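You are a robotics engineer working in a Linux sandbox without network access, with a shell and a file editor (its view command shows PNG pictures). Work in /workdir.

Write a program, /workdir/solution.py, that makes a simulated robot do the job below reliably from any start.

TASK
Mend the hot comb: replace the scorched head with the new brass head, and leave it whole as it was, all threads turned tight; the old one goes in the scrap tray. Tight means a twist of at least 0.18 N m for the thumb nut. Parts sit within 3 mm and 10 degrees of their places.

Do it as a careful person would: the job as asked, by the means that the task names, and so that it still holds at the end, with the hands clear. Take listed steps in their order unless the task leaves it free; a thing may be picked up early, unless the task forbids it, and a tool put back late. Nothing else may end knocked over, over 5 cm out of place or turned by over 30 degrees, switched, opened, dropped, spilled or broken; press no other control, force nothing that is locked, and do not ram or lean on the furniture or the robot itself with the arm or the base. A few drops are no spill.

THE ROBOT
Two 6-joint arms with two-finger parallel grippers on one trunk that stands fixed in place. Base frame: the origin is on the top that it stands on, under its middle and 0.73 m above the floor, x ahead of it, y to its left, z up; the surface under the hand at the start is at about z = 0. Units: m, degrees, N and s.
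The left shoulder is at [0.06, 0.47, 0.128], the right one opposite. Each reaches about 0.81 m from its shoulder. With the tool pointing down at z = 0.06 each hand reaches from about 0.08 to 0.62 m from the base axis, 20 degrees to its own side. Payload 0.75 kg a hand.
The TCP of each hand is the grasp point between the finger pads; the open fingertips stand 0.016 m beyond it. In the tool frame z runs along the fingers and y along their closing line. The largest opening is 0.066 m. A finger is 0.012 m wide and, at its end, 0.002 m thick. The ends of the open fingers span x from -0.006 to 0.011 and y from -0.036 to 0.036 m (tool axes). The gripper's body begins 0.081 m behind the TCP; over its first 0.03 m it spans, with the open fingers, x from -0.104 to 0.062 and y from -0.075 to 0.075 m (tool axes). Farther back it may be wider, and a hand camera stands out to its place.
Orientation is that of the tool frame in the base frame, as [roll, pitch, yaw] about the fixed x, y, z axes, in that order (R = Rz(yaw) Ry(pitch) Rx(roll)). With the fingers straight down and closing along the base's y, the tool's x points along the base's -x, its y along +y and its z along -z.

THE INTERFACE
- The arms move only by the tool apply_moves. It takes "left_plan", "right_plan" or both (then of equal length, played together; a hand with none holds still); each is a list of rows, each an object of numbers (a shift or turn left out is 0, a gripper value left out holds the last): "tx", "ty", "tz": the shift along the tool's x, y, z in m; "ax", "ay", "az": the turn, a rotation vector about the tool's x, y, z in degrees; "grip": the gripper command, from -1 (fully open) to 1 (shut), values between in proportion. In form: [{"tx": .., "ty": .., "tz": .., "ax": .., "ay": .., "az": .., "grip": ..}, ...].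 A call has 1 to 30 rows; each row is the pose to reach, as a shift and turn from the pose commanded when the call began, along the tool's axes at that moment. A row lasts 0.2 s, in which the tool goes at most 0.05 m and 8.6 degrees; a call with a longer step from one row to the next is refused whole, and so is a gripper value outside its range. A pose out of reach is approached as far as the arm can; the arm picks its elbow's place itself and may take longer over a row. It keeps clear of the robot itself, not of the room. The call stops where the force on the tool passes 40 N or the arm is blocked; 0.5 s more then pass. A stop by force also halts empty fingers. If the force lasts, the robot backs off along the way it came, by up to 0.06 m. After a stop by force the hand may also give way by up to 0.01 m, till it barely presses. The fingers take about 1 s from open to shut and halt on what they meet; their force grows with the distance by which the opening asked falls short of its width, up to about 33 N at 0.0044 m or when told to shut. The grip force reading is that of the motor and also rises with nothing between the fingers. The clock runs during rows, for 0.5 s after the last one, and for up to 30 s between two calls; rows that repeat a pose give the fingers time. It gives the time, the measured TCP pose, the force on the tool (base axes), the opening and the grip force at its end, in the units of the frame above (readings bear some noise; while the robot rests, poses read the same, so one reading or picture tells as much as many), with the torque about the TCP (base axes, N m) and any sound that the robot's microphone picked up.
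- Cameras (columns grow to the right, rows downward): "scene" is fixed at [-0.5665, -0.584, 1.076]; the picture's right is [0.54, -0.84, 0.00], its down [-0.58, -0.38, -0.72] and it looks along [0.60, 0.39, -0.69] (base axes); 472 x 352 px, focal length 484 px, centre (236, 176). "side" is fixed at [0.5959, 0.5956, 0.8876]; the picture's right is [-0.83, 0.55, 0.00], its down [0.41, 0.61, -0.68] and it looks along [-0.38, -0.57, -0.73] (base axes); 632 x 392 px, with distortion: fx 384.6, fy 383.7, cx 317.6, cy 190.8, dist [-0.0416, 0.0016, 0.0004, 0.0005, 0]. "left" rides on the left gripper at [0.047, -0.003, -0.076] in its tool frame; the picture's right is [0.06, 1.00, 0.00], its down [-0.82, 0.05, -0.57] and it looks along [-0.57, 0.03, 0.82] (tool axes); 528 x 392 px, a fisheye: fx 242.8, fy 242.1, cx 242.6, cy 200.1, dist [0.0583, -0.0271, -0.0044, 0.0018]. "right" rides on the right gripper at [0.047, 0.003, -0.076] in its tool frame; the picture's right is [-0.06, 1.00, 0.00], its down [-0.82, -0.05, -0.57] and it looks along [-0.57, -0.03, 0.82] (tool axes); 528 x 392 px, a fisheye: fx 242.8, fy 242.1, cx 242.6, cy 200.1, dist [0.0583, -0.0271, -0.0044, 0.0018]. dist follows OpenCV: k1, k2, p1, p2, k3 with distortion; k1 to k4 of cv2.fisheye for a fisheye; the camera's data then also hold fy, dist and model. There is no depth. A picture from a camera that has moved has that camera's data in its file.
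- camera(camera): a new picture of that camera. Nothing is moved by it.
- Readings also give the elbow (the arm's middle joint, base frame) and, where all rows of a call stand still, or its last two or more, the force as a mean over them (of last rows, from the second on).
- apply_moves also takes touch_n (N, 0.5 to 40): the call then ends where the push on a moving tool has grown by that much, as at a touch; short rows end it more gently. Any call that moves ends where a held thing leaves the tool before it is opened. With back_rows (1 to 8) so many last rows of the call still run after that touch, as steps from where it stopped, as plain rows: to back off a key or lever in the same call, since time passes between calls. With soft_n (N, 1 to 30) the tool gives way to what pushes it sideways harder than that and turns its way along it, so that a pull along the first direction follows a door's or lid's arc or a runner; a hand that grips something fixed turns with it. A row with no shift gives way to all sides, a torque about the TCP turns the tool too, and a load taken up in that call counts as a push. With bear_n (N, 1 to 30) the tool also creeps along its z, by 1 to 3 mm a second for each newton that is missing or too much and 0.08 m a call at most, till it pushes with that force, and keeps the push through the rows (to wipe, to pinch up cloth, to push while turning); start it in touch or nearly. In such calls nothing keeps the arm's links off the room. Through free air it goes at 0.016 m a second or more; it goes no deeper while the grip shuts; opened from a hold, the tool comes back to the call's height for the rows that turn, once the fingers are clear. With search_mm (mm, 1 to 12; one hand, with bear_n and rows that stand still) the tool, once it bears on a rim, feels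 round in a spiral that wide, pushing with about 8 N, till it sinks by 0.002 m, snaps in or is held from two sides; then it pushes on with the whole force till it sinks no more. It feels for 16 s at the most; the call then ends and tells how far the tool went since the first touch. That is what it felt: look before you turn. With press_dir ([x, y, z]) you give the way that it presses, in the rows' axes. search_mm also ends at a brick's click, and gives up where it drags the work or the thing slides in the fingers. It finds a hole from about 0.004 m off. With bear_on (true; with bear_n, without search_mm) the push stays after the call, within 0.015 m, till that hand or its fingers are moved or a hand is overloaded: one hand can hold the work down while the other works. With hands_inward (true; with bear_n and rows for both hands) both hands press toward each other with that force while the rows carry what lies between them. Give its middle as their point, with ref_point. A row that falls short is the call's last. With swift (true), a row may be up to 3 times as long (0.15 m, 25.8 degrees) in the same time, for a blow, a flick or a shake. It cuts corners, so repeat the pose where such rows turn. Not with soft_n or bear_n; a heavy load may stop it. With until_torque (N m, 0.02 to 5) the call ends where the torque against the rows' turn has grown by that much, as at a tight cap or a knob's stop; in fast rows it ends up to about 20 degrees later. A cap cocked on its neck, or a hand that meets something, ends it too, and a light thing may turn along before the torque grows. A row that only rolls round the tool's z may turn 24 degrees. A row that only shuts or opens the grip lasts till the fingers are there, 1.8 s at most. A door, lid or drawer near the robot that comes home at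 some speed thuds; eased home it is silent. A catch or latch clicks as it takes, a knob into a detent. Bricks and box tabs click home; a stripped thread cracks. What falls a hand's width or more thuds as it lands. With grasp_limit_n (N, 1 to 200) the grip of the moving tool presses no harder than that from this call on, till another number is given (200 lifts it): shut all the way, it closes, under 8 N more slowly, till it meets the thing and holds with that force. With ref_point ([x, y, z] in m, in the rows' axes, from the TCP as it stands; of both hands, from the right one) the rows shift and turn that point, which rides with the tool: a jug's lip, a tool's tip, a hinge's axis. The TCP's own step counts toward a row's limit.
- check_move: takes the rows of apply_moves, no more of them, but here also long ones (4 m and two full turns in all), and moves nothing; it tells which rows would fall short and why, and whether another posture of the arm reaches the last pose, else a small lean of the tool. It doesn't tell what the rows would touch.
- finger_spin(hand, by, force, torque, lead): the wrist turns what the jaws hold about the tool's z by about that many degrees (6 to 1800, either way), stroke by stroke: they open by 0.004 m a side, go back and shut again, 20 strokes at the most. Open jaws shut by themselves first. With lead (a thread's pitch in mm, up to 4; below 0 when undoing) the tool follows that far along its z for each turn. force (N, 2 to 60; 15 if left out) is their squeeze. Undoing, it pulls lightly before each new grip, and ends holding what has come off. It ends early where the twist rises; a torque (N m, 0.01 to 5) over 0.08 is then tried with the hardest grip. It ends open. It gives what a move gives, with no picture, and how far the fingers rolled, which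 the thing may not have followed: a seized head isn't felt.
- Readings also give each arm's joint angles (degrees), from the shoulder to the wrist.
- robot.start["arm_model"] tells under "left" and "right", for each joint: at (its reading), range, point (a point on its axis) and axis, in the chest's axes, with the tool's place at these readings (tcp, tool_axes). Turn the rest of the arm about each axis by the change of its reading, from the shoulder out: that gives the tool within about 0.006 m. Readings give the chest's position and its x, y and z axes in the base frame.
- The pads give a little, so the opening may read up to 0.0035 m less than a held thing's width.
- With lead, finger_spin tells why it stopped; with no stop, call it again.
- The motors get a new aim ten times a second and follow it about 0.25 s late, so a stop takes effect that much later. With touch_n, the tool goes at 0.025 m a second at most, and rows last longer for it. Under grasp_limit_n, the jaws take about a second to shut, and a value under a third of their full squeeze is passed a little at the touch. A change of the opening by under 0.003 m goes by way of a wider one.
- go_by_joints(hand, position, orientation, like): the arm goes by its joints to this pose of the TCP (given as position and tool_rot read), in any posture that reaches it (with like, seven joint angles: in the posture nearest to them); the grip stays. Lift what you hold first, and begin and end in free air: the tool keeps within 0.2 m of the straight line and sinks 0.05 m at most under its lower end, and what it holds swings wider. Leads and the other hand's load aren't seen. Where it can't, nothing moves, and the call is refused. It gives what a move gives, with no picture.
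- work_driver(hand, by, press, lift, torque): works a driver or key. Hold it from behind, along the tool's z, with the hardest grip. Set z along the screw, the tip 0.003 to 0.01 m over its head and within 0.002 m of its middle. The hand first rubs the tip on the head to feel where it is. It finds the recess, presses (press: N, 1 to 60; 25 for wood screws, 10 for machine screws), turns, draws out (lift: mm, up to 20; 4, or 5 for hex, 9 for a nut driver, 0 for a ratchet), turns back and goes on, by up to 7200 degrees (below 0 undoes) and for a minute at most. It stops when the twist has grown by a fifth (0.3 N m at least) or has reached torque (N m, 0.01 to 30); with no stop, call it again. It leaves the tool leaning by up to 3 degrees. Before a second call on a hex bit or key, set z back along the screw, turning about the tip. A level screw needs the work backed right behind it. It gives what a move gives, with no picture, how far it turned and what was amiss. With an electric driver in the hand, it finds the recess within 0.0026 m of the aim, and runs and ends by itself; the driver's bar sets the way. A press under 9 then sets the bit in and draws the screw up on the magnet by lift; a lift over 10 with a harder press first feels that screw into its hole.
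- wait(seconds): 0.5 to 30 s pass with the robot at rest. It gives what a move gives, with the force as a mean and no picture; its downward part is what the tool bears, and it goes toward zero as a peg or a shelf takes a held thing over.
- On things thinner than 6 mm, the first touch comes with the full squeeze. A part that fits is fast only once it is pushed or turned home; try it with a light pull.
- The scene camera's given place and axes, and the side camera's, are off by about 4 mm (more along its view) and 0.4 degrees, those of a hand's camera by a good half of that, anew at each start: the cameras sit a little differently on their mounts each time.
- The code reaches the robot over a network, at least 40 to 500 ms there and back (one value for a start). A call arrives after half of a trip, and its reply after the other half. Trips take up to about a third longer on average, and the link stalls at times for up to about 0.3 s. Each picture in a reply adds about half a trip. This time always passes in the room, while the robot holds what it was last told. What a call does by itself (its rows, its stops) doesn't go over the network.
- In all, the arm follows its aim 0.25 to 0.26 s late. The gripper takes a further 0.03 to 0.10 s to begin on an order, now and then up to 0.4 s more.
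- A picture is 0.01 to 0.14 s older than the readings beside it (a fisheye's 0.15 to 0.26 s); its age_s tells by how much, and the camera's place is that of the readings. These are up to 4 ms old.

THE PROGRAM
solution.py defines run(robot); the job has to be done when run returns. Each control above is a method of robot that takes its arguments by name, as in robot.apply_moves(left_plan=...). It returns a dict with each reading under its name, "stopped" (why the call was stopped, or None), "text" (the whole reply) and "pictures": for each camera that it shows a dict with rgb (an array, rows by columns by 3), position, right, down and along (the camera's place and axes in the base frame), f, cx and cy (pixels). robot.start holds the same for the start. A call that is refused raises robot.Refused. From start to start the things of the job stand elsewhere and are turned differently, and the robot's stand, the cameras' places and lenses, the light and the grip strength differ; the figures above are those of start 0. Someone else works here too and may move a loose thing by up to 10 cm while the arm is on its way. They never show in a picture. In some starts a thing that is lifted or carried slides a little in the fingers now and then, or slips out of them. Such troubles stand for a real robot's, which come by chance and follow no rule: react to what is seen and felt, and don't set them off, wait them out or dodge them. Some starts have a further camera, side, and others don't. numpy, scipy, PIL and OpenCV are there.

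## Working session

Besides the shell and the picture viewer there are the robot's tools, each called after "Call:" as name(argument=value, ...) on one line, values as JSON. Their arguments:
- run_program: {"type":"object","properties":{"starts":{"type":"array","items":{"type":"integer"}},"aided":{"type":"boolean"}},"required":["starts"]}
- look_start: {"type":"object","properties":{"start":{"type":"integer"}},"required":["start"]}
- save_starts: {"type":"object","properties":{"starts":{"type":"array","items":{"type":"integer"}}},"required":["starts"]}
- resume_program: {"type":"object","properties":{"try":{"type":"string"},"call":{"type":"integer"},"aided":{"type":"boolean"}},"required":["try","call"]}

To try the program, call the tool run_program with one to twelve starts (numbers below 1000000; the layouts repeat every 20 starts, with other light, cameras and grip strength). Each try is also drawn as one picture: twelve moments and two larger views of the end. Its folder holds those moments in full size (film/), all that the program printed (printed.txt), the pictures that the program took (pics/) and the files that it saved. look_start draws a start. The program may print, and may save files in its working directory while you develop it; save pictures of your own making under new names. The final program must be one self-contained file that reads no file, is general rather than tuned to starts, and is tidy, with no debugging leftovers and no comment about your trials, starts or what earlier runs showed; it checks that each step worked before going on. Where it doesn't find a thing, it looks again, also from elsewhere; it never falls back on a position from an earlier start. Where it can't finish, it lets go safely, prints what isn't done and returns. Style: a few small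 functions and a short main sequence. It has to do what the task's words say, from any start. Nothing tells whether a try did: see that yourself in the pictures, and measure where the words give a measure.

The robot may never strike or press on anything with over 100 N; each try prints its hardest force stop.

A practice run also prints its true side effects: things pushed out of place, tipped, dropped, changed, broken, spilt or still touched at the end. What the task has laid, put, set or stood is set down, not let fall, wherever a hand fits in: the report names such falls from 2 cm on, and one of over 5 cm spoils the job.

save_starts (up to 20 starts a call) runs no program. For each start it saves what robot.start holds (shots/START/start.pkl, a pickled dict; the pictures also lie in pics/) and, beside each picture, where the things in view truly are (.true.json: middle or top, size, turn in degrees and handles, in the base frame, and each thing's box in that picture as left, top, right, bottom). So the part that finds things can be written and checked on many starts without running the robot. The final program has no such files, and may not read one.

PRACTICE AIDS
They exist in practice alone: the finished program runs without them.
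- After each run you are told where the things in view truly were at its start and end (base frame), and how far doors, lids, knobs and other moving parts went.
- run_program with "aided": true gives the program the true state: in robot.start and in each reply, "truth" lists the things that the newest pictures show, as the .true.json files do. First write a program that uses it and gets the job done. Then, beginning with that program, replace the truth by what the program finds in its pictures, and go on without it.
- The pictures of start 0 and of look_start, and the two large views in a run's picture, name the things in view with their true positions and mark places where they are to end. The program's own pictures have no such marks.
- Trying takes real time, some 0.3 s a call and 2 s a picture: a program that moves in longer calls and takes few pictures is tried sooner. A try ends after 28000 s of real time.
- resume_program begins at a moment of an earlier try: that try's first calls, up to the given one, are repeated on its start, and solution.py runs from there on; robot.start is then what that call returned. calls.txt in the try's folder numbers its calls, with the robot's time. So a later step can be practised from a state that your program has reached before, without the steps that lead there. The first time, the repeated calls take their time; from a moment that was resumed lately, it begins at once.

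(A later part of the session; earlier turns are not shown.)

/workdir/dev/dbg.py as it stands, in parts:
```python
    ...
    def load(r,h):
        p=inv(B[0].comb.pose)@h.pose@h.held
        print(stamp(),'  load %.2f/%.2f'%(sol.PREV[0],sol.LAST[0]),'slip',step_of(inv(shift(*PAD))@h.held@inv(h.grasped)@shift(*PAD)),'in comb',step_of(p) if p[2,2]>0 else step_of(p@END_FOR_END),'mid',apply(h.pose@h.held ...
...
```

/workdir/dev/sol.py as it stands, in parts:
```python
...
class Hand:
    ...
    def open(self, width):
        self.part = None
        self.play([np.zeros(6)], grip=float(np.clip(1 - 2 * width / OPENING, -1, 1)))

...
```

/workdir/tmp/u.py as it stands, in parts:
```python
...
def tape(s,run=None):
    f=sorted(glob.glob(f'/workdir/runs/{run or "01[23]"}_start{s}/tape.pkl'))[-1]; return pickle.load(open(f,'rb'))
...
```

```bash
cd /workdir; cat dev/p6_job.py; cat dev/dbg.py
```

```text
# ---------------------------------------------------------------- looking

def survey(bench):
    """Finds the comb, the new head and the tray, and what else stands on the table."""
    views = bench.scan()
    for hand in bench.hands:
        hand.calibrate([view for view in views if view.hand is hand])
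    for thing in (bench.comb, bench.new_head, bench.tray):
        if not bench.find(thing, views):
            search(bench, thing)
    bench.map_table(views)


def search(bench, thing, point=None):
    """Looks for a thing round a point, then all over the table."""
    if point is not None and bench.find(thing, list(bench.circle(point * (1, 1, 0), 170, 0))):
        return
    if not any(bench.find(thing, bench.scan(twist)) for twist in (0, 25, -25)):
        raise Mishap(f'the {thing.name} is not in sight')


def watch(bench, hand, thing):
    """Whether a close look shows a thing where it is expected. If not, it is looked for."""
    view = hand.look_past_load() if hand.part else hand.look()
    if thing in bench.stack:
        return bench.confirm(view, bench.comb)
    thing.put(thing.pose, 4, 5)
    if bench.confirm(view, thing):
        return True
    search(bench, thing, thing.pose[:3, 3])
    return False


def locate(bench, part):
    """Finds a part again that has slipped: on the rod, or else on the table."""
    if bench.place(part) is None:
        for view in bench.circle(apply(bench.comb.pose, (0, 0, 200)), 110, 25):
            bench.confirm(view, bench.comb)
            bench.measure_on_rod(view, part)
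            if part in bench.stack:
                return
        search(bench, part, part.last_held[:3, 3])


# ---------------------------------------------------------------- taking and leaving

def take(bench, part, goals):
    """Picks a part up on its way to one of the goals. Returns the hand, and the goal or else a spot to grasp it anew."""
    for _ in range(4):
        hand, grasp, goal = bench.plan(part, goals)
        tool, width = part.grasps[grasp], part.widths[grasp]
        bench.travel(hand, bench.place(part) @ tool @ shift(z=-HOVER))
        if watch(bench, hand, part):
            hand.open(width + 24)
            hand.follow([bench.place(part) @ tool @ shift(z=-32)], pace=15)
            if bench.confirm(hand.look(), part):
                grip(bench, hand, part, grasp)
                return hand, goal
            let_go(hand)
    raise Mishap(f'the {part.name} could not be made out')


def grip(bench, hand, part, grasp):
    """Closes on a part and lifts it clear."""
    place, tool, width = bench.place(part), part.grasps[grasp], part.widths[grasp]
    hand.approach(place @ tool)
    hand.shut()
    if not width - 5 < hand.width < width + 2:
        raise Mishap(f'the fingers missed the {part.name}')
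    start, held = hand.pose, inv(hand.pose) @ place
    hand.part, hand.grasp, part.guess = part, grasp, None
    hand.held = hand.grasped = shift(y=-(held @ tool)[1, 3]) @ held
    height = bench.stack.pop(part, None)
    hand.follow([shift(z=20) @ start], pace=6)
    if height and hand.pose[2, 3] < start[2, 3] + 4:
        hand.follow([start], pace=6)
        hand.part, bench.stack[part] = None, height
        raise Mishap(f'the {part.name} is still fast')
    lift_clear(bench, hand)


def lift_clear(bench, hand):
    """Raises the load straight up, off the rod or the table."""
    start, middle = hand.pose, apply(inv(bench.comb.pose) @ hand.pose @ hand.held, hand.part.middle)
    top = ROD_TIP + 20 if norm(middle[:2]) < 30 else 30
    rise = top - hand.lowest()
    if rise > 5:
        hand.follow(shift(z=np.linspace(0, rise, int(rise / 10) + 2)[1:]) @ start, pace=10)
    hand.look_past_load()


def let_go(hand):
    hand.open(hand.width + 20)
    hand.follow([hand.pose @ shift(z=-30), hand.pose @ shift(z=-HOVER)], pace=12)
    hand.open(OPENING)


def set_down(bench, hand, goal):
    part = hand.part
    bench.travel(hand, shift(z=30) @ goal @ inv(hand.held))
    hand.look_past_load()
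    hand.approach(shift(z=7) @ goal @ inv(hand.held))
    hand.press(4, rows=8)
    if hand.lowest() > 12:
        raise Mishap(f'something lies under the {part.name}')
    part.put(hand.pose @ hand.held, 4, 5)
    let_go(hand)
    bench.confirm(hand.look(), part)


def slide_on(bench, hand, goal):
    """Threads the held part onto the rod and down to the height of the goal."""
    part, alike = hand.part, min(hand.part.alike, key=lambda alike: norm(axes_of(bench.comb.pose @ alike) - axes_of(goal)))
    seat = NUT_LOOSE if part is bench.nut else part.seat

    def tool(height):
        return bench.comb.pose @ shift(z=height) @ alike @ inv(hand.held)

    def height():
        bench.confirm(hand.look_past_load(), bench.comb)
        return (inv(bench.comb.pose) @ hand.pose @ hand.held @ inv(alike))[2, 3]

    bench.travel(hand, tool(ROD_TIP + 20))
    for side in (25, -25):
        height()
        hand.follow([tool(ROD_TIP + 20) @ shift(y=side)], pace=15)
    for gap in (18, 8, 1.5):
        height()
        hand.approach(tool(ROD_TIP + gap))
    heights, stalls = [height()], 0
    while heights[-1] > seat + 2:
        stalled = len(heights) > 1 and heights[-2] - heights[-1] < 4
        stalls += stalled
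        if stalls > 3:
            raise Mishap(f'the {part.name} would not go down the rod')
        hand.press(7, search_mm=4) if stalled else hand.press(5 if heights[-1] > 215 else 8, rows=8)
        heights.append(height())
    if norm((inv(bench.comb.pose) @ hand.pose @ hand.held)[:2, 3]) > 4 or heights[-1] < seat - 4:
        raise Mishap(f'the {part.name} went past the rod')
    hand.press(4, rows=3)
    let_go(hand)
    bench.measure_on_rod(hand.look(), part)


def free_hands(bench):
    """Sets down what a hand still holds, and draws back a hand that is not open."""
    for hand in bench.hands:
        if hand.part:
            hand.shut()
            lift_clear(bench, hand)
            spots = bench.free_spots()[:, None, None] @ np.array(hand.part.stances)[:, None] @ hand.part.alike[:2]
            set_down(bench, hand, bench.nearest_goal(hand, spots.reshape(-1, 4, 4)))
        elif hand.width < OPENING - 5:
            let_go(hand)


# ---------------------------------------------------------------- the thumb nut

def over_nut(bench, hand, lean):
    nut = shift(*apply(bench.comb.pose, (0, 0, 234.5)))
    return nut @ aim(hand.joints(nut @ aim(0, 0))[0], lean) @ shift(z=-8)


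def straddle_nut(bench):
    """Brings open fingers round the nut, on its axis and as upright as a hand can reach it. Returns the hand and its lean."""
    obstacles, spins = bench.obstacles(bench.nut), turn('z', np.arange(-150, 151, 50))
    hand, lean = min(product(bench.hands, np.arange(0, 8, 0.5)),
                     key=lambda way: way[0].strain(over_nut(bench, *way) @ spins, obstacles, 40).mean() + way[1])
    bench.travel(hand, over_nut(bench, hand, lean + 20) @ shift(z=-HOVER))
    bench.confirm(hand.look(), bench.comb)
    hand.follow([over_nut(bench, hand, lean + 10) @ shift(z=-30), over_nut(bench, hand, lean + 3) @ shift(z=-8)], pace=15)
    for degrees in (-90, 180, -90):
        hand.roll(degrees)
        bench.confirm(hand.look(), bench.comb)
    hand.approach(over_nut(bench, hand, lean))
    return hand, lean


def regrip_nut(hand, spin):
    hand.open(42)
    hand.roll(spin - hand.spin)
    hand.shut()
    if not 20 < hand.width < 28:
        raise Mishap('the fingers missed the thumb nut')


def leave_nut(bench, hand, lean):
    """Draws the hand back and measures how high the nut stands."""
    hand.open(OPENING)
    hand.roll(-hand.spin)
    hand.follow([over_nut(bench, hand, lean + 10) @ shift(z=-30), over_nut(bench, hand, lean + 25) @ shift(z=-50)], pace=15)
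    bench.measure_on_rod(hand.look(), bench.nut)


def unscrew(bench):
    turns = max(NUT_LOOSE - bench.stack[bench.nut], 0) / PITCH + 1.5
    hand, lean = straddle_nut(bench)
    for _ in range(int(turns * 180 / STROKE) + 1):
        regrip_nut(hand, STROKE)
        hand.roll(-2 * STROKE)
    leave_nut(bench, hand, lean)
    if bench.stack.get(bench.nut, 0) < NUT_LOOSE - 2.5:
        raise Mishap('the thumb nut is not loose yet')


def tighten(bench):
    """Spins the nut down till it bears, then turns on in small steps till the twist is ample."""
    put_on(bench, bench.nut)
    hand, lean = straddle_nut(bench)
    for _ in range(12):
        regrip_nut(hand, -STROKE)
        if hand.roll(2 * STROKE, until_torque=0.1):
            break
    if hand.spin > STROKE - 60:
        regrip_nut(hand, 0)
    for _ in range(15):
        hand.roll(4)
        if hand.twist > TIGHT:
            break
    twist = hand.twist
    leave_nut(bench, hand, lean)
    if twist < TIGHT or bench.stack.get(bench.nut, ROD_TIP) > bench.nut.seat + 2.5:
        raise Mishap('the thumb nut is not tight yet')


PITCH, STROKE, TIGHT = 1.0, 160, 0.36


# ---------------------------------------------------------------- the job

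def carry(bench, part, goals):
    """Picks a part up in a grasp that serves for one of the goals, standing it up elsewhere first if need be."""
    for _ in range(4):
        hand, goal = take(bench, part, goals)
        if any(np.array_equal(goal, wanted) for wanted in goals):
            return hand, goal
        set_down(bench, hand, goal)
    raise Mishap(f'the {part.name} could not be turned upright')


def lay_aside(bench, part):
    locate(bench, part)
    if part in bench.stack:
        if part is bench.nut:
            unscrew(bench)
        set_down(bench, *carry(bench, part, bench.free_spots()))


def scrap(bench, part):
    def places():
        return bench.tray.pose @ shift(z=TRAY_FLOOR) @ turn('z', np.arange(0, 360, 15)) @ shift(x=-part.middle[0])

    locate(bench, part)
    hand, goal = carry(bench, part, places())
    for _ in range(3):
        bench.travel(hand, shift(z=90) @ goal @ inv(hand.held))
        there = watch(bench, hand, bench.tray)
        goal = bench.nearest_goal(hand, places())
        if there:
            return set_down(bench, hand, goal)
    raise Mishap('the scrap tray could not be made out')


def put_on(bench, part):
    seat = NUT_LOOSE if part is bench.nut else part.seat
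    locate(bench, part)
    if bench.stack.get(part, np.inf) > seat + 2.5:
        slide_on(bench, *carry(bench, part, bench.comb.pose @ shift(z=seat) @ part.alike))
    if bench.stack.get(part, np.inf) > seat + 2.5:
        raise Mishap(f'the {part.name} is not on its seat')


def insist(bench, step, *parts):
    """Tries a step till it works, each time from free hands."""
    for _ in range(8):
        try:
            free_hands(bench)
            step(bench, *parts)
            return True
        except Mishap as mishap:
            print(f'Trying again: {mishap}.')
    return False


def withdraw(bench):
    for hand in bench.hands:
        bench.route(hand, hand.corrected(hand.home))


def run(robot):
    bench = Bench(robot)
    steps = [('find the comb, the brass head and the tray', survey),
             ('take off the thumb nut', lay_aside, bench.nut),
             ('take off the heat guard', lay_aside, bench.guard),
             ('put the scorched head in the tray', scrap, bench.old_head),
             ('fit the brass head', put_on, bench.new_head),
             ('fit the heat guard', put_on, bench.guard),
             ('fit and tighten the thumb nut', tighten)]
    while steps and insist(bench, *steps[0][1:]):
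        steps.pop(0)
    insist(bench, withdraw)
    print('Not done: ' + '; '.join(step[0] for step in steps) if steps else 'The comb is mended.')
import sys; sys.path.insert(0,'/workdir/dev')
import sol
from sol import *
from harness import taped, Tape
np.set_printoptions(precision=1,suppress=True,linewidth=200)
NAMES={'comb':'thumb nut'}
def hook(robot):
    def stamp(): return '[%d]'%robot.n
    def wrap(obj,name,after):
        f=getattr(obj,name); f=getattr(f,'orig',f)
        def g(*a,**k):
            r=f(*a,**k); after(r,*a,**k); return r
        g.orig=f; setattr(obj,name,g)
    def tr(name):
        t=robot.truth.get(name)
        return None if t is None else '%s y%s t%s%s'%((1000*np.array(t['centre'])).round().astype(int),t['yaw'],t.get('tilt'),'' if t['at']==len(robot.tape)-1 else ' (old)')
    def conf(r,b,view,thing):
        th=b.comb if thing in b.stack else thing
        p=th.pose; print(stamp(),'  see',th.name,'%.2f'%b.belief.last[0],'|x| %.1f'%b.belief.last[1],'at',p[:3,3],'yaw %.1f'%bearing(p[1,0],p[0,0]),'dhand',step_of(inv(b.belief.last[2])@inv(view.pose)@p))
    wrap(Bench,'confirm',conf)
    f=getattr(Belief.learn,'orig',Belief.learn)
    def learn(s,view,thing,*a,**k):
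        before=inv(view.pose)@thing.pose; r=f(s,view,thing,*a,**k); s.last=(sol.LAST[0],norm(sol.LAST[2]),before); return r
    learn.orig=f; Belief.learn=learn
    def bf(r,*a,**k): sol.PREV=getattr(sol,'LAST',r); sol.LAST=r
    wrap(sol,'best_fit',bf)
    def plan(r,b,part,goals):
        h,g,goal=r; T=b.place(part)@part.grasps[g]; G=goal@part.grasps[g]
        print(stamp(),'PLAN',part.name,h.side,'w',part.widths[g],'pick',T[:3,3],'lean %.0f'%bearing(-T[2,0],-T[2,2]),'hd %.0f'%bearing(T[0,1]*-1,T[1,1]),'goal',goal[:3,3],'lean %.0f'%bearing(-G[2,0],-G[2,2]),'hd %.0f'%bearing(G[0,1]*-1,G[1,1]),'direct' if any(np.array_equal(goal,w) for w in goals) else 'DETOUR')
    wrap(Bench,'plan',plan)
    wrap(Bench,'cheapest',lambda r,*a:print('     opt %.1f'%r[0],end=''))
    def find(r,b,thing,views): print(stamp(),'find',thing.name,len(views),r,thing.pose[:3,3] if r else '',apply(thing.pose,thing.middle) if r else '','truth',tr(NAMES.get(thing.name,thing.name)))
    wrap(Bench,'find',find)
    def load(r,h):
        p=inv(B[0].comb.pose)@h.pose@h.held
        print(stamp(),'  load %.2f/%.2f'%(sol.PREV[0],sol.LAST[0]),'slip',step_of(inv(shift(*PAD))@h.held@inv(h.grasped)@shift(*PAD)),'in comb',step_of(p) if p[2,2]>0 else step_of(p@END_FOR_END),'mid',apply(h.pose@h.held,h.part.middle),'truth',tr(h.part.name))
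    wrap(Hand,'look_past_load',load)
    def mor(r,b,v,part): print(stamp(),'  on rod',part.name,b.stack.get(part),'col %.2f'%sol.COL,'truth',tr(part.name))
    wrap(Bench,'measure_on_rod',mor)
    def col(r,*a): sol.COL=r
    wrap(View,'coloured',col); sol.COL=0
    def rd(tag):
        def f(r,h,*a,**k):
            R=h.reading; print(stamp(),' ',tag,a if tag!='approach' else step_of(inv(a[0])@h.pose),k or '','t',R['time'],'p',h.pose[:3,3],'w %.1f'%h.width,'F',R[h.side+'_force'],'M',R[h.side+'_moment'],(R['stopped'] or '')[:110],[l for l in R['text'].split('\n') if not l.startswith(('left','right','chest','time','stopped'))] or '')
        return f
    for n in ('press','shut','approach','roll'): wrap(Hand,n,rd(n))
    B=[]
    wrap(Bench,'__init__',lambda r,b,*a:B.append(b))
    def mis(r,e,*a): print(stamp(),'MISHAP',a)
    Mishap.__init__=lambda e,*a:mis(0,e,*a)

import io, contextlib
def quiet(robot, old=None, upto=None, fn=None):
    """runs with the log going to log.txt, and prints only a digest"""
    buf=io.StringIO()
    def main(t): hook(t); (fn or sol.run)(t)
    try:
        with contextlib.redirect_stdout(buf): taped(main,robot,old,upto)
    finally:
        open('log.txt','w').write(buf.getvalue())
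        print('\n'.join(l[:160] for l in buf.getvalue().split('\n') if any(k in l for k in ('MISHAP','Not done','mended','MISMATCH')))[-1200:])
```

```bash
cd /workdir; ls runs | tail -20; cut -c1-230 runs/017_start56/log.txt | head -120
```

```text
013_start35
013_start36
013_start37
013_start38
013_start39
014_start40
014_start41
014_start42
014_start45
014_start46
014_start49
014_start50
014_start52
014_start56
015_start47
016_start47
017_start45
017_start46
017_start50
017_start56
[22] find comb 8 True [206.4  18.8  -0. ] [206.4  18.8  14.6] truth [211  21 229] y-100.0 t0
[22] find brass head 8 True [105.2 -47.8   9.2] [121.9 -15.9  22.6] truth [126 -10  23] y-119.0 t90
[22] find scrap tray 8 True [256.7 264.2  -0.1] [256.6 264.2  12.4] truth [265 265  13] y-100.0 t0
[26]   see comb 0.73 |x| 2.6 at [203.8  20.7   0.2] yaw -99.9 dhand [-0.8 -4.9  0.8 -0.2  0.1 -0.2]
[28]   roll (-90,)  t 85.3 p [201.   21.  256.7] w 66.0 F [1.2, -1.6, 1.6] M [0.03, 0.05, -0.02]  
[29]   see comb 0.75 |x| 2.4 at [204.5  21.5   0.2] yaw -99.9 dhand [-0.2  1.6  1.4  0.2 -0.2 -0. ]
[30]   roll (180,)  t 88.1 p [201.1  21.1 252. ] w 66.0 F [1.4, -2.6, 1.3] M [0.07, 0.01, -0.03]  
[31]   see comb 0.78 |x| 1.9 at [205.6  21.    0.2] yaw -100.0 dhand [-1.2  0.3  0.3  0.1  0.2 -0. ]
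[32]   roll (-90,)  t 90.1 p [201.8  21.1 250.1] w 66.0 F [-1.7, 4.2, -4.8] M [-0.12, -0.12, 0.03]  
[33]   see comb 0.76 |x| 1.1 at [205.7  20.9   0.2] yaw -100.0 dhand [-0.4 -0.1 -0.3 -0.   0.1 -0. ]
[35]   approach [-0.7 -0.6 -0.4  0.1  0.3  0.1]  t 92.8 p [204.2  19.3 243.1] w 66.0 F [-4.5, 11.4, -5.9] M [-0.17, -0.08, 0.02]  
[37]   roll (157.5,)  t 96.3 p [204.8  17.7 241.1] w 42.0 F [-0.3, -1.7, 2.5] M [-0.04, -0.03, 0.03]  
[38]   shut ()  t 97.6 p [205.7  18.5 240.9] w 25.4 F [0.2, 0.9, 0.2] M [0.11, -0.2, 0.03]  
[39]   roll (-320,)  t 101.2 p [204.7  17.8 241.5] w 25.2 F [-2.3, 6.1, -0.7] M [-0.07, -0.07, -0.08]  
[41]   roll (-4.900000000000006,)  t 103.5 p [204.7  18.5 241.6] w 42.0 F [-1.4, 5.0, -3.2] M [-0.15, -0.13, 0.05]  
[42]   shut ()  t 105.3 p [205.   18.7 241.7] w 24.5 F [-1.5, 5.0, -1.0] M [-0.15, -0.38, 0.07]  
[43]   roll (-320,)  t 106.2 p [205.   18.7 241.8] w 24.5 F [1.4, -6.0, 6.1] M [0.2, -0.16, -0.09]  
[45]   roll (-15.0,)  t 108.3 p [205.8  18.9 241.6] w 42.5 F [-0.7, 0.0, 0.0] M [0.02, -0.08, 0.01]  
[46]   shut ()  t 109.5 p [205.2  18.8 241.7] w 24.5 F [-0.4, 1.8, -0.6] M [0.03, -0.07, 0.0]  
[47]   roll (-320,)  t 110.5 p [205.2  18.8 241.7] w 24.5 F [-3.4, 7.3, -0.1] M [-0.15, -0.08, 0.06]  
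[49]   roll (-15.300000000000011,)  t 112.6 p [206.8  19.8 242. ] w 42.5 F [-1.0, 3.3, -0.6] M [0.02, 0.08, -0.02]  
[50]   shut ()  t 114.1 p [205.1  19.3 242. ] w 24.5 F [-2.7, 4.5, 0.1] M [-0.2, 0.08, 0.05]  
[51]   roll (-320,)  t 115.1 p [205.1  19.3 242. ] w 24.5 F [2.3, -7.8, 9.8] M [0.24, 0.11, 0.0]  
[53]   roll (-15.5,)  t 117.2 p [208.9  20.4 241.7] w 42.5 F [0.3, 0.2, 2.3] M [-0.02, 0.06, 0.03]  
[54]   shut ()  t 118.5 p [205.1  18.9 241.7] w 24.5 F [-0.9, -0.5, 3.2] M [0.07, 0.04, 0.02]  
[55]   roll (-320,)  t 119.5 p [205.1  18.9 241.7] w 24.5 F [-1.5, -2.2, 4.1] M [0.14, 0.12, -0.02]  
[57]   roll (-15.400000000000006,)  t 121.5 p [210.5  20.7 241.5] w 42.5 F [0.9, -2.9, 2.1] M [0.06, 0.06, -0.06]  
[58]   shut ()  t 122.7 p [205.3  19.1 241.3] w 24.5 F [-1.0, -4.8, 5.4] M [0.19, 0.04, -0.01]  
[59]   roll (-320,)  t 123.6 p [205.3  19.1 241.3] w 24.5 F [0.2, -8.9, 8.8] M [0.25, -0.09, 0.01]  
[61]   roll (-15.5,)  t 125.7 p [213.2  22.1 240.7] w 42.5 F [-0.9, 2.5, -0.9] M [-0.11, -0.03, 0.02]  
[62]   shut ()  t 127.1 p [205.2  20.  240.9] w 24.7 F [0.6, -8.4, 10.0] M [0.28, 0.01, 0.0]  
[63]   roll (-320,)  t 128.0 p [205.2  20.1 240.9] w 24.5 F [0.4, -9.6, 9.7] M [0.34, -0.04, -0.01]  
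[65]   roll (-15.400000000000006,)  t 130.2 p [212.7  22.8 240.8] w 41.8 F [-4.7, 8.1, -5.9] M [-0.26, -0.07, 0.02]  
[66]   shut ()  t 131.6 p [205.1  20.8 240.6] w 24.5 F [-5.3, 3.5, 0.3] M [-0.09, -0.27, -0.02]  
[67]   roll (-320,)  t 132.5 p [205.1  20.8 240.6] w 24.5 F [-4.8, 1.4, 1.3] M [-0.06, -0.28, 0.01]  
[69]   roll (-15.5,)  t 134.6 p [213.2  22.9 239.1] w 42.7 F [-4.7, 7.3, -5.6] M [-0.22, -0.06, 0.05]  
[70]   shut ()  t 135.9 p [204.9  21.  239.4] w 24.5 F [-0.6, -8.0, 9.0] M [0.37, 0.07, 0.0]  
[71]   roll (-320,)  t 136.9 p [204.9  21.1 239.4] w 24.5 F [-2.7, -3.7, 4.0] M [0.34, 0.14, 0.03]  
[73]   roll (-175.3,)  t 139.4 p [219.3  24.8 239.2] w 66.0 F [-0.3, -1.3, 1.3] M [0.1, 0.08, -0.06]  
[76]   on rod thumb nut 219.60649547034498 col 0.88 truth [211  21 230] y-143.0 t0
[76] MISHAP ('the thumb nut is not loose yet',)
Trying again: the thumb nut is not loose yet.
[78]   see comb 0.71 |x| 0.8 at [205.9  20.8   0.2] yaw -100.0 dhand [ 0.4 -0.3  0.2 -0.  -0.1  0. ]
[80]   roll (-90,)  t 154.3 p [202.7  18.2 251.5] w 66.0 F [-0.1, 1.3, 0.3] M [0.0, 0.03, -0.02]  
[81]   see comb 0.76 |x| 1.7 at [206.2  20.9   0.2] yaw -100.1 dhand [-0.2  0.8  0.3  0.1 -0.   0. ]
[82]   roll (180,)  t 157.2 p [202.9  18.4 250.8] w 66.0 F [0.5, 0.0, 1.2] M [0.15, 0.11, -0.01]  
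[83]   see comb 0.78 |x| 0.4 at [206.2  20.9   0.2] yaw -100.1 dhand [-0.1 -0.1  0.1  0.  -0.   0. ]
[84]   roll (-90,)  t 159.2 p [203.1  18.7 250.5] w 66.0 F [-3.5, 6.7, -3.9] M [-0.15, -0.1, 0.01]  
[85]   see comb 0.75 |x| 1.0 at [206.3  20.9   0.2] yaw -100.0 dhand [ 0.  -0.4 -0.1 -0.   0.  -0. ]
[87]   approach [ 0.2 -1.2 -1.1  0.1  0.2 -0.3]  t 161.9 p [203.7  19.8 243.8] w 66.0 F [-2.6, 8.6, -3.6] M [-0.12, 0.0, 0.03]  
[89]   roll (156.9,)  t 165.4 p [205.2  19.  243. ] w 42.0 F [-0.5, 2.3, -0.3] M [-0.04, 0.02, 0.01]  
[90]   shut ()  t 166.6 p [205.   19.8 243.2] w 25.9 F [-1.7, 3.0, -0.1] M [-0.03, 0.06, 0.0]  
[91]   roll (-320,)  t 170.1 p [205.2  20.1 243.6] w 25.9 F [-1.2, 3.2, 2.3] M [-0.11, -0.3, -0.01]  
[93]   roll (-5.699999999999989,)  t 172.2 p [204.8  19.  243.1] w 41.8 F [-1.6, 4.9, -0.9] M [-0.12, -0.13, 0.02]  
[94]   shut ()  t 173.5 p [205.3  19.  243. ] w 25.2 F [-0.1, -3.2, 4.9] M [0.15, 0.17, 0.03]  
[95]   roll (-320,)  t 174.5 p [205.3  18.9 243.1] w 25.2 F [-2.9, 5.7, 0.1] M [-0.14, -0.39, 0.0]  
[97]   roll (-15.099999999999994,)  t 176.5 p [205.   19.4 243. ] w 42.0 F [-2.4, 8.1, -2.7] M [-0.12, -0.13, -0.03]  
[98]   shut ()  t 177.9 p [205.3  19.3 242.4] w 25.2 F [1.3, -5.4, 6.2] M [0.2, 0.05, -0.03]  
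[99]   roll (-320,)  t 178.8 p [205.3  19.3 242.4] w 25.2 F [-0.2, -2.0, 2.2] M [0.13, -0.05, -0.03]  
[101]   roll (-15.199999999999989,)  t 180.9 p [207.8  20.  242.1] w 42.0 F [1.2, -4.9, 4.8] M [0.24, -0.02, -0.01]  
[102]   shut ()  t 182.1 p [205.5  19.3 242. ] w 25.2 F [-1.0, 1.2, 1.4] M [-0.04, -0.05, 0.01]  
[103]   roll (-320,)  t 183.0 p [205.5  19.3 242. ] w 25.2 F [-2.4, 2.1, 0.6] M [-0.03, -0.06, 0.06]  
[105]   roll (-15.199999999999989,)  t 185.2 p [209.3  20.4 241.7] w 42.0 F [2.2, -4.3, 3.2] M [0.21, -0.05, -0.01]  
[106]   shut ()  t 186.5 p [205.5  19.4 241.6] w 25.2 F [-1.9, 0.8, 1.0] M [0.02, 0.02, 0.06]  
[107]   roll (-320,)  t 187.5 p [205.5  19.4 241.6] w 25.2 F [-1.6, -3.1, 3.4] M [0.13, 0.04, 0.0]  
[109]   roll (-15.400000000000006,)  t 189.6 p [211.   21.3 241.2] w 42.2 F [1.1, -1.5, 3.3] M [0.05, 0.12, -0.03]  
[110]   shut ()  t 190.8 p [205.6  19.5 241.3] w 25.2 F [-0.7, -2.5, 2.0] M [0.1, -0.27, 0.03]  
[111]   roll (-320,)  t 191.8 p [205.6  19.5 241.3] w 25.2 F [-0.8, -4.7, 4.1] M [0.14, 0.0, 0.03]  
[113]   roll (-15.400000000000006,)  t 193.9 p [213.1  22.4 239.8] w 42.2 F [0.5, -2.9, 2.1] M [0.13, 0.11, -0.01]  
[114]   shut ()  t 195.2 p [205.6  19.7 238.4] w 25.2 F [0.5, -7.9, 6.2] M [0.25, 0.08, 0.0]  
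[115]   roll (-320,)  t 196.2 p [205.6  19.7 238.4] w 25.2 F [0.9, -11.4, 9.7] M [0.3, -0.02, 0.04]  
[117]   roll (-15.300000000000011,)  t 198.3 p [213.4  22.6 238.4] w 42.5 F [-2.9, 3.1, -2.5] M [-0.23, -0.11, 0.06]  
[118]   shut ()  t 199.7 p [205.5  20.1 237.9] w 25.0 F [-2.2, -5.7, 5.1] M [0.14, -0.19, 0.04]  
[119]   roll (-320,)  t 200.7 p [205.5  20.1 237.9] w 25.0 F [-2.3, -5.7, 2.6] M [0.14, -0.25, 0.03]  
[121]   roll (-175.5,)  t 203.2 p [217.5  23.5 237.4] w 66.0 F [2.2, -8.0, 4.9] M [0.15, 0.12, -0.04]  
[124]   on rod thumb nut 220.17385156123493 col 0.88 truth [211  21 231] y176.0 t0
[124] MISHAP ('the thumb nut is not loose yet',)
Trying again: the thumb nut is not loose yet.
[126]   see comb 0.70 |x| 0.4 at [206.3  20.8   0.2] yaw -100.0 dhand [-0.1  0.1  0.3  0.  -0.  -0. ]
[128]   roll (-90,)  t 217.9 p [205.3  20.1 252. ] w 66.0 F [-3.7, 11.4, -5.8] M [-0.14, -0.06, -0.01]  
[129]   see comb 0.74 |x| 0.7 at [206.2  20.9   0.2] yaw -100.0 dhand [ 0.2 -0.1  0.1  0.  -0.  -0.1]
[130]   roll (180,)  t 220.8 p [206.3  18.5 252.3] w 66.0 F [-3.1, 8.6, -5.1] M [-0.17, -0.1, 0.03]  
[131]   see comb 0.79 |x| 0.8 at [206.2  20.9   0.2] yaw -100.0 dhand [-0.3  0.1  0.   0.   0.   0.1]
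[132]   roll (-90,)  t 222.8 p [206.1  18.7 252.2] w 66.0 F [-1.2, 5.2, -1.5] M [-0.04, -0.1, 0.05]  
[133]   see comb 0.74 |x| 0.8 at [206.3  20.9   0.2] yaw -100.0 dhand [ 0.1  0.1 -0.1  0.   0.  -0. ]
[136]   approach [-1.5 -0.6  5.8  0.1  0.6 -0.1]  t 226.7 p [204.7  18.4 237. ] w 66.0 F [3.3, -7.7, 4.8] M [0.18, 0.14, -0.02]  
[138]   roll (157.4,)  t 230.2 p [204.5  18.5 234.9] w 42.0 F [1.0, 0.4, -0.7] M [-0.1, -0.04, 0.01]  
[139]   shut ()  t 231.6 p [205.8  18.4 234.6] w 25.9 F [3.4, -9.2, 6.7] M [0.32, -0.02, 0.02]  
[140]   roll (-320,)  t 235.2 p [205.   18.3 235.2] w 25.9 F [1.8, -4.2, 0.1] M [0.0, 0.14, 0.0]  
[142]   roll (-5.0,)  t 237.4 p [204.7  18.5 234.5] w 42.0 F [3.1, -8.1, 3.1] M [0.22, 0.0, -0.02]  
[143]   shut ()  t 238.8 p [205.1  18.7 234.4] w 25.9 F [-2.1, 6.7, -5.4] M [-0.28, -0.11, -0.02]  
[144]   roll (-320,)  t 239.8 p [205.2  18.7 234.5] w 25.9 F [-2.2, 6.7, -4.0] M [-0.28, -0.07, 0.0]  
[146]   roll (-15.5,)  t 241.9 p [204.7  18.6 235.9] w 41.8 F [2.1, -7.9, 4.3] M [0.25, -0.01, 0.0]  
[147]   shut ()  t 243.2 p [205.2  18.6 234.9] w 25.7 F [3.6, -11.2, 6.6] M [0.27, -0.08, 0.01]  
[148]   roll (-320,)  t 244.2 p [205.2  18.6 234.9] w 25.7 F [2.0, -6.1, 4.2] M [0.26, -0.09, 0.04]  
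[150]   roll (-15.400000000000006,)  t 246.3 p [205.8  19.4 235.3] w 41.8 F [1.7, -6.9, 3.8] M [0.18, -0.01, -0.03]  
[151]   shut ()  t 247.7 p [205.   18.7 233.7] w 25.9 F [1.0, -7.6, 2.4] M [0.18, 0.01, 0.02]  
[152]   roll (-320,)  t 248.7 p [205.   18.8 233.7] w 25.9 F [2.8, -7.5, 1.4] M [0.19, 0.01, -0.01]  
[154]   roll (-15.199999999999989,)  t 250.8 p [207.4  19.6 233.6] w 41.8 F [1.9, -5.7, 2.7] M [0.07, -0.03, 0.01]  
[155]   shut ()  t 251.9 p [205.4  19.1 233.7] w 25.9 F [2.8, -12.8, 6.4] M [0.18, 0.15, -0.05]  
[156]   roll (-320,)  t 252.8 p [205.4  19.1 233.7] w 25.9 F [0.9, -5.1, 0.7] M [0.13, 0.07, -0.04]  
[158]   roll (-15.300000000000011,)  t 255.0 p [208.7  20.  233.8] w 41.8 F [2.8, -9.4, 4.4] M [0.11, 0.12, -0.04]  
[159]   shut ()  t 256.1 p [205.4  19.3 233.1] w 25.9 F [-2.1, -0.2, 0.5] M [-0.15, 0.03, -0.01]  
[160]   roll (-320,)  t 257.0 p [205.4  19.3 233.1] w 25.9 F [0.1, -4.9, -0.2] M [0.04, 0.08, 0.0]  
[162]   roll (-15.400000000000006,)  t 259.1 p [211.4  21.4 233.2] w 41.8 F [2.0, -5.4, 1.0] M [-0.09, 0.05, 0.03]  
[163]   shut ()  t 260.3 p [205.3  19.5 233.3] w 25.9 F [1.7, -11.4, 5.8] M [0.16, 0.21, -0.06]  
[164]   roll (-320,)  t 261.2 p [205.3  19.5 233.3] w 25.9 F [-1.8, -4.5, 0.6] M [0.09, 0.22, -0.01]  
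[166]   roll (-15.199999999999989,)  t 263.3 p [212.5  22.  233.3] w 42.0 F [1.8, -9.0, 4.5] M [0.14, 0.06, 0.0]  
[167]   shut ()  t 264.5 p [205.2  19.9 232.9] w 25.9 F [1.2, -12.5, 6.4] M [0.22, 0.03, -0.01]  
[168]   roll (-320,)  t 265.5 p [205.2  19.9 232.9] w 25.9 F [0.4, -8.7, 3.0] M [0.22, 0.02, -0.04]  
[170]   roll (-175.3,)  t 268.0 p [215.9  23.6 233.1] w 66.0 F [3.5, -7.5, 3.2] M [0.11, 0.1, -0.06]  
[173]   on rod thumb nut 220.42369837122197 col 0.88 truth [211  21 232] y144.0 t0
[173] MISHAP ('the thumb nut is not loose yet',)
Trying again: the thumb nut is not loose yet.
[175]   see comb 0.70 |x| 0.9 at [206.3  20.9   0.2] yaw -100.0 dhand [ 0.2 -0.2  0.3  0.  -0.  -0.1]
[177]   roll (-90,)  t 282.8 p [206.8  19.6 251.5] w 66.0 F [-1.0, 0.2, 0.5] M [0.19, 0.02, 0.0]  
[178]   see comb 0.67 |x| 0.8 at [206.3  20.9   0.2] yaw -100.0 dhand [ 0.2  0.1 -0.1  0.  -0.  -0. ]
[179]   roll (180,)  t 285.6 p [206.4  19.3 252.1] w 66.0 F [-0.9, 5.3, -2.6] M [-0.11, -0.07, -0.04]  
[180]   see comb 0.75 |x| 0.7 at [206.3  20.9   0.2] yaw -100.0 dhand [-0.2  0.1  0.   0.   0.   0.1]
[181]   roll (-90,)  t 287.6 p [206.9  19.9 251.9] w 66.0 F [-0.6, 4.1, -1.0] M [0.01, -0.01, 0.02]  
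```

```bash
cd /workdir; python -c "
import pickle,glob
f=sorted(glob.glob('shots/*/start.pkl'))[0]
s=pickle.load(open(f,'rb'))
import pprint; pprint.pprint(s['arm_model'],width=200)
"; for s in 45 46 50 56; do grep -c . runs/017_start$s/log.txt; grep -m3 -o '"\(left\|right\)_plan' runs/017_start$s/calls.txt | head -2; sed -n 26,30p runs/017_start$s/calls.txt | cut -c1-200; done
```

```text
{'left': {'at': [0.15, -19.09, 0.0, 90.88, -0.13, 108.97, 0.08],
          'axis': [[0.0, 0.0, -1.0], [0.0026, 1.0, 0.0], [0.0, 0.0, 0.0], [0.0026, 1.0, 0.0], [-0.9499, 0.0025, -0.3125], [0.0019, 1.0, 0.0022], [0.0133, -0.0022, 0.9999]],
          'point': [[0.06, 0.47, -0.048], [0.06, 0.47, 0.0], [0.06, 0.47, 0.0], [0.0181, 0.4701, 0.303], [0.2081, 0.4696, 0.3655], [0.3031, 0.4694, 0.3968], [0.3017, 0.4696, 0.292]],
          'range': [[-175.0, 175.0], [-104.0, 70.0], [0.0, 0.0], [2.0, 178.0], [-175.0, 175.0], [-105.0, 126.0], [-175.0, 175.0]],
          'slides': [False, False, False, False, False, False, False],
          'tcp': [0.3005, 0.4698, 0.197],
          'tool_axes': [[-0.9999, -0.0004, 0.0125], [-0.0003, 1.0, 0.0022], [-0.0125, 0.0022, -0.9999]]},
 'right': {'at': [0.13, -19.14, 0.0, 90.85, -0.06, 108.94, 0.11],
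           'axis': [[0.0, 0.0, 1.0], [-0.0022, 1.0, 0.0], [0.0, 0.0, 0.0], [-0.0022, 1.0, 0.0], [0.9495, 0.0021, 0.3138], [-0.0019, 1.0, -0.001], [-0.0115, -0.001, -0.9999]],
           'point': [[0.06, -0.47, -0.048], [0.06, -0.47, 0.0], [0.06, -0.47, 0.0], [0.0179, -0.4701, 0.303], [0.2078, -0.4697, 0.3657], [0.3028, -0.4695, 0.3971], [0.3015, -0.4696, 0.2924]],
           'range': [[-175.0, 175.0], [-104.0, 70.0], [0.0, 0.0], [2.0, 178.0], [-175.0, 175.0], [-105.0, 126.0], [-175.0, 175.0]],
           'slides': [False, False, False, False, False, False, False],
           'tcp': [0.3005, -0.4697, 0.1974],
           'tool_axes': [[-0.9999, 0.0008, 0.0107], [0.0008, 1.0, -0.001], [-0.0107, -0.001, -0.9999]]}}
224
26 81.1 s apply_moves
27 85.0 s apply_moves
28 87.1 s apply_moves
29 87.2 s camera
30 89.3 s apply_moves
219
26 80.1 s apply_moves
27 84.1 s apply_moves
28 87.4 s apply_moves
29 87.7 s camera
30 89.9 s apply_moves
314
26 82.8 s apply_moves
27 85.0 s apply_moves
28 85.1 s camera
29 87.1 s apply_moves
30 88.5 s apply_moves
659
26 81.4 s camera
27 83.8 s apply_moves
28 85.3 s apply_moves
29 85.5 s camera
30 88.1 s apply_moves
```

```bash
cd /workdir; cut -c1-230 runs/017_start46/log.txt | head -24
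```

```text
[23] find comb 8 True [311.2  -4.8  -0. ] [311.1  -4.9  14.6] truth [317 -15 229] y-100.0 t0
[23] find brass head 8 True [353.7 -70.4  -0. ] [356.9 -57.5  36. ] truth [362 -64  36] y76.0 t0
[23] find scrap tray 8 True [365.5 237.   -0. ] [365.4 237.   12.5] truth [372 230  13] y-100.0 t0
[29]   see comb 0.68 |x| 2.2 at [308.7  -6.    0.1] yaw -100.4 dhand [ 6.7  0.7 -0.3 -0.2 -0.3 -0.2]
[31]   roll (-90,)  t 91.5 p [309.1  -6.2 240.9] w 65.9 F [-2.1, -3.3, -5.0] M [0.24, -0.11, -0.01]  
[32]   see comb 0.72 |x| 1.9 at [308.1  -6.5   0.1] yaw -100.4 dhand [-0.5 -1.3 -1.9 -0.1 -0.  -0. ]
[33]   roll (180,)  t 94.2 p [309.2  -6.8 249.7] w 65.9 F [0.8, 1.6, 0.5] M [-0.07, 0.11, 0.03]  
[34]   see comb 0.74 |x| 2.5 at [308.   -7.7   0.1] yaw -100.5 dhand [ 1.4 -0.  -0.9  0.1 -0.1  0.1]
[35]   roll (-90,)  t 96.2 p [308.6  -7.3 241.4] w 65.9 F [9.0, 16.3, 7.4] M [-0.26, 0.07, -0.02]  
[36]   see comb 0.70 |x| 1.2 at [308.   -7.9   0.1] yaw -100.5 dhand [-0.   0.3 -0.2  0.   0.   0.1]
[37]   approach [  1.4   0.5 -12.1   0.   -1.3  -0.7]  t 97.7 p [307.  -11.7 254.5] w 65.9 F [-7.7, -13.5, -7.9] M [0.23, -0.08, 0.03]  
[39]   roll (160.2,)  t 101.2 p [309.2 -11.7 254. ] w 42.1 F [-6.1, -10.6, -5.9] M [0.21, -0.08, 0.06]  
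[40]   shut ()  t 102.7 p [303.8  -8.4 254.5] w 0.0 F [2.7, 7.8, 6.7] M [-0.23, 0.23, 0.09]  
[40] MISHAP ('the fingers missed the thumb nut',)
Trying again: the fingers missed the thumb nut.
[47]   see comb 0.68 |x| 1.2 at [308.4  -8.    0.1] yaw -100.4 dhand [-1.  -0.2  1.2 -0.   0.2 -0. ]
[49]   roll (-90,)  t 120.8 p [309.3 -12.9 258.3] w 65.9 F [1.8, 2.4, 2.3] M [-0.14, 0.01, -0.02]  
[50]   see comb 0.74 |x| 1.2 at [308.4  -8.1   0.1] yaw -100.4 dhand [ 0.1 -0.7 -0.  -0.1 -0.  -0. ]
[51]   roll (180,)  t 123.6 p [309.9 -11.4 254.3] w 65.9 F [0.7, 1.4, 0.9] M [0.08, -0.06, 0.01]  
[52]   see comb 0.73 |x| 1.4 at [308.2  -8.3   0.1] yaw -100.4 dhand [ 0.7 -0.  -0.4 -0.  -0.1 -0. ]
[53]   roll (-90,)  t 125.6 p [307.7 -11.8 258.3] w 65.9 F [-5.8, -10.7, -7.0] M [0.19, -0.06, 0.02]  
[54]   see comb 0.71 |x| 1.1 at [308.2  -8.4   0.2] yaw -100.4 dhand [-0.3  0.3  0.1  0.   0.   0.1]
[57]   approach [-0.6  0.3  1.1  0.1  0.4 -0. ]  t 129.4 p [308.7  -9.4 241.6] w 65.9 F [4.8, 9.3, 5.2] M [-0.19, 0.14, 0.0]  
[59]   roll (159.5,)  t 132.8 p [311.9  -9.7 237.6] w 41.8 F [7.1, 12.9, 5.6] M [-0.23, 0.09, -0.01]  
```

```bash
cd /workdir; cat dev/harness.py; python - <<'E'
import pickle,numpy as np
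np.set_printoptions(precision=1,suppress=True,linewidth=200)
T=pickle.load(open('runs/017_start46/tape.pkl','rb'))
print(type(T),len(T)); print(type(T[30]), [type(x) for x in T[30]] if isinstance(T[30],(list,tuple)) else T[30].keys())
E
```

```text
import pickle, sys, traceback, os
class Done(BaseException): pass
class Refused(Exception): pass
class Tape:
    """wraps the robot: records; optionally replays `upto` calls of an older tape first"""
    def __init__(s, robot=None, old=None, upto=None):
        s.robot=robot; s.Refused=robot.Refused if robot else Refused
        s.old=pickle.load(open(old,'rb')) if old else []
        if upto is not None:
            keep=[];n=0
            for e in s.old:
                if e[0]!='start' and not isinstance(e[2],str):
                    n+=1
                    if n>upto: break
                keep.append(e)
            s.old=keep
        s.start=s.old[0][2] if old else robot.start
        s.tape=[('start',None,s.start)]; s.truth={}; s.note(s.start)
    def note(s,r):
        for t in r.get('truth') or []: s.truth[t['name']]=dict(t,at=len(s.tape)-1)
    @property
    def n(s): return len(s.tape)-1
    def __getattr__(s,name):
        if name[0]=='_': raise AttributeError(name)
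        def call(**kw):
            i=len(s.tape)
            if i<len(s.old):
                e=s.old[i]
                if e[0]!=name: print('REPLAY MISMATCH at',i,e[0],name); raise Done()
                r=e[2]
            elif s.robot is None: raise Done()
            else:
                try: r=getattr(s.robot,name)(**kw)
                except s.Refused as e: r=str(e)
            s.tape.append((name,kw,r))
            if isinstance(r,str): raise s.Refused(r)
            s.note(r); return r
        return call
    def save(s): pickle.dump(s.tape,open('tape.pkl','wb'))
def taped(fn,robot,old=None,upto=None):
    t=Tape(robot,old,upto)
    try: fn(t)
    except Done: print('tape ended at',t.n)
    finally:
        if robot: t.save()
    return t
<class 'list'> 392
<class 'tuple'> [<class 'str'>, <class 'dict'>, <class 'dict'>]
```

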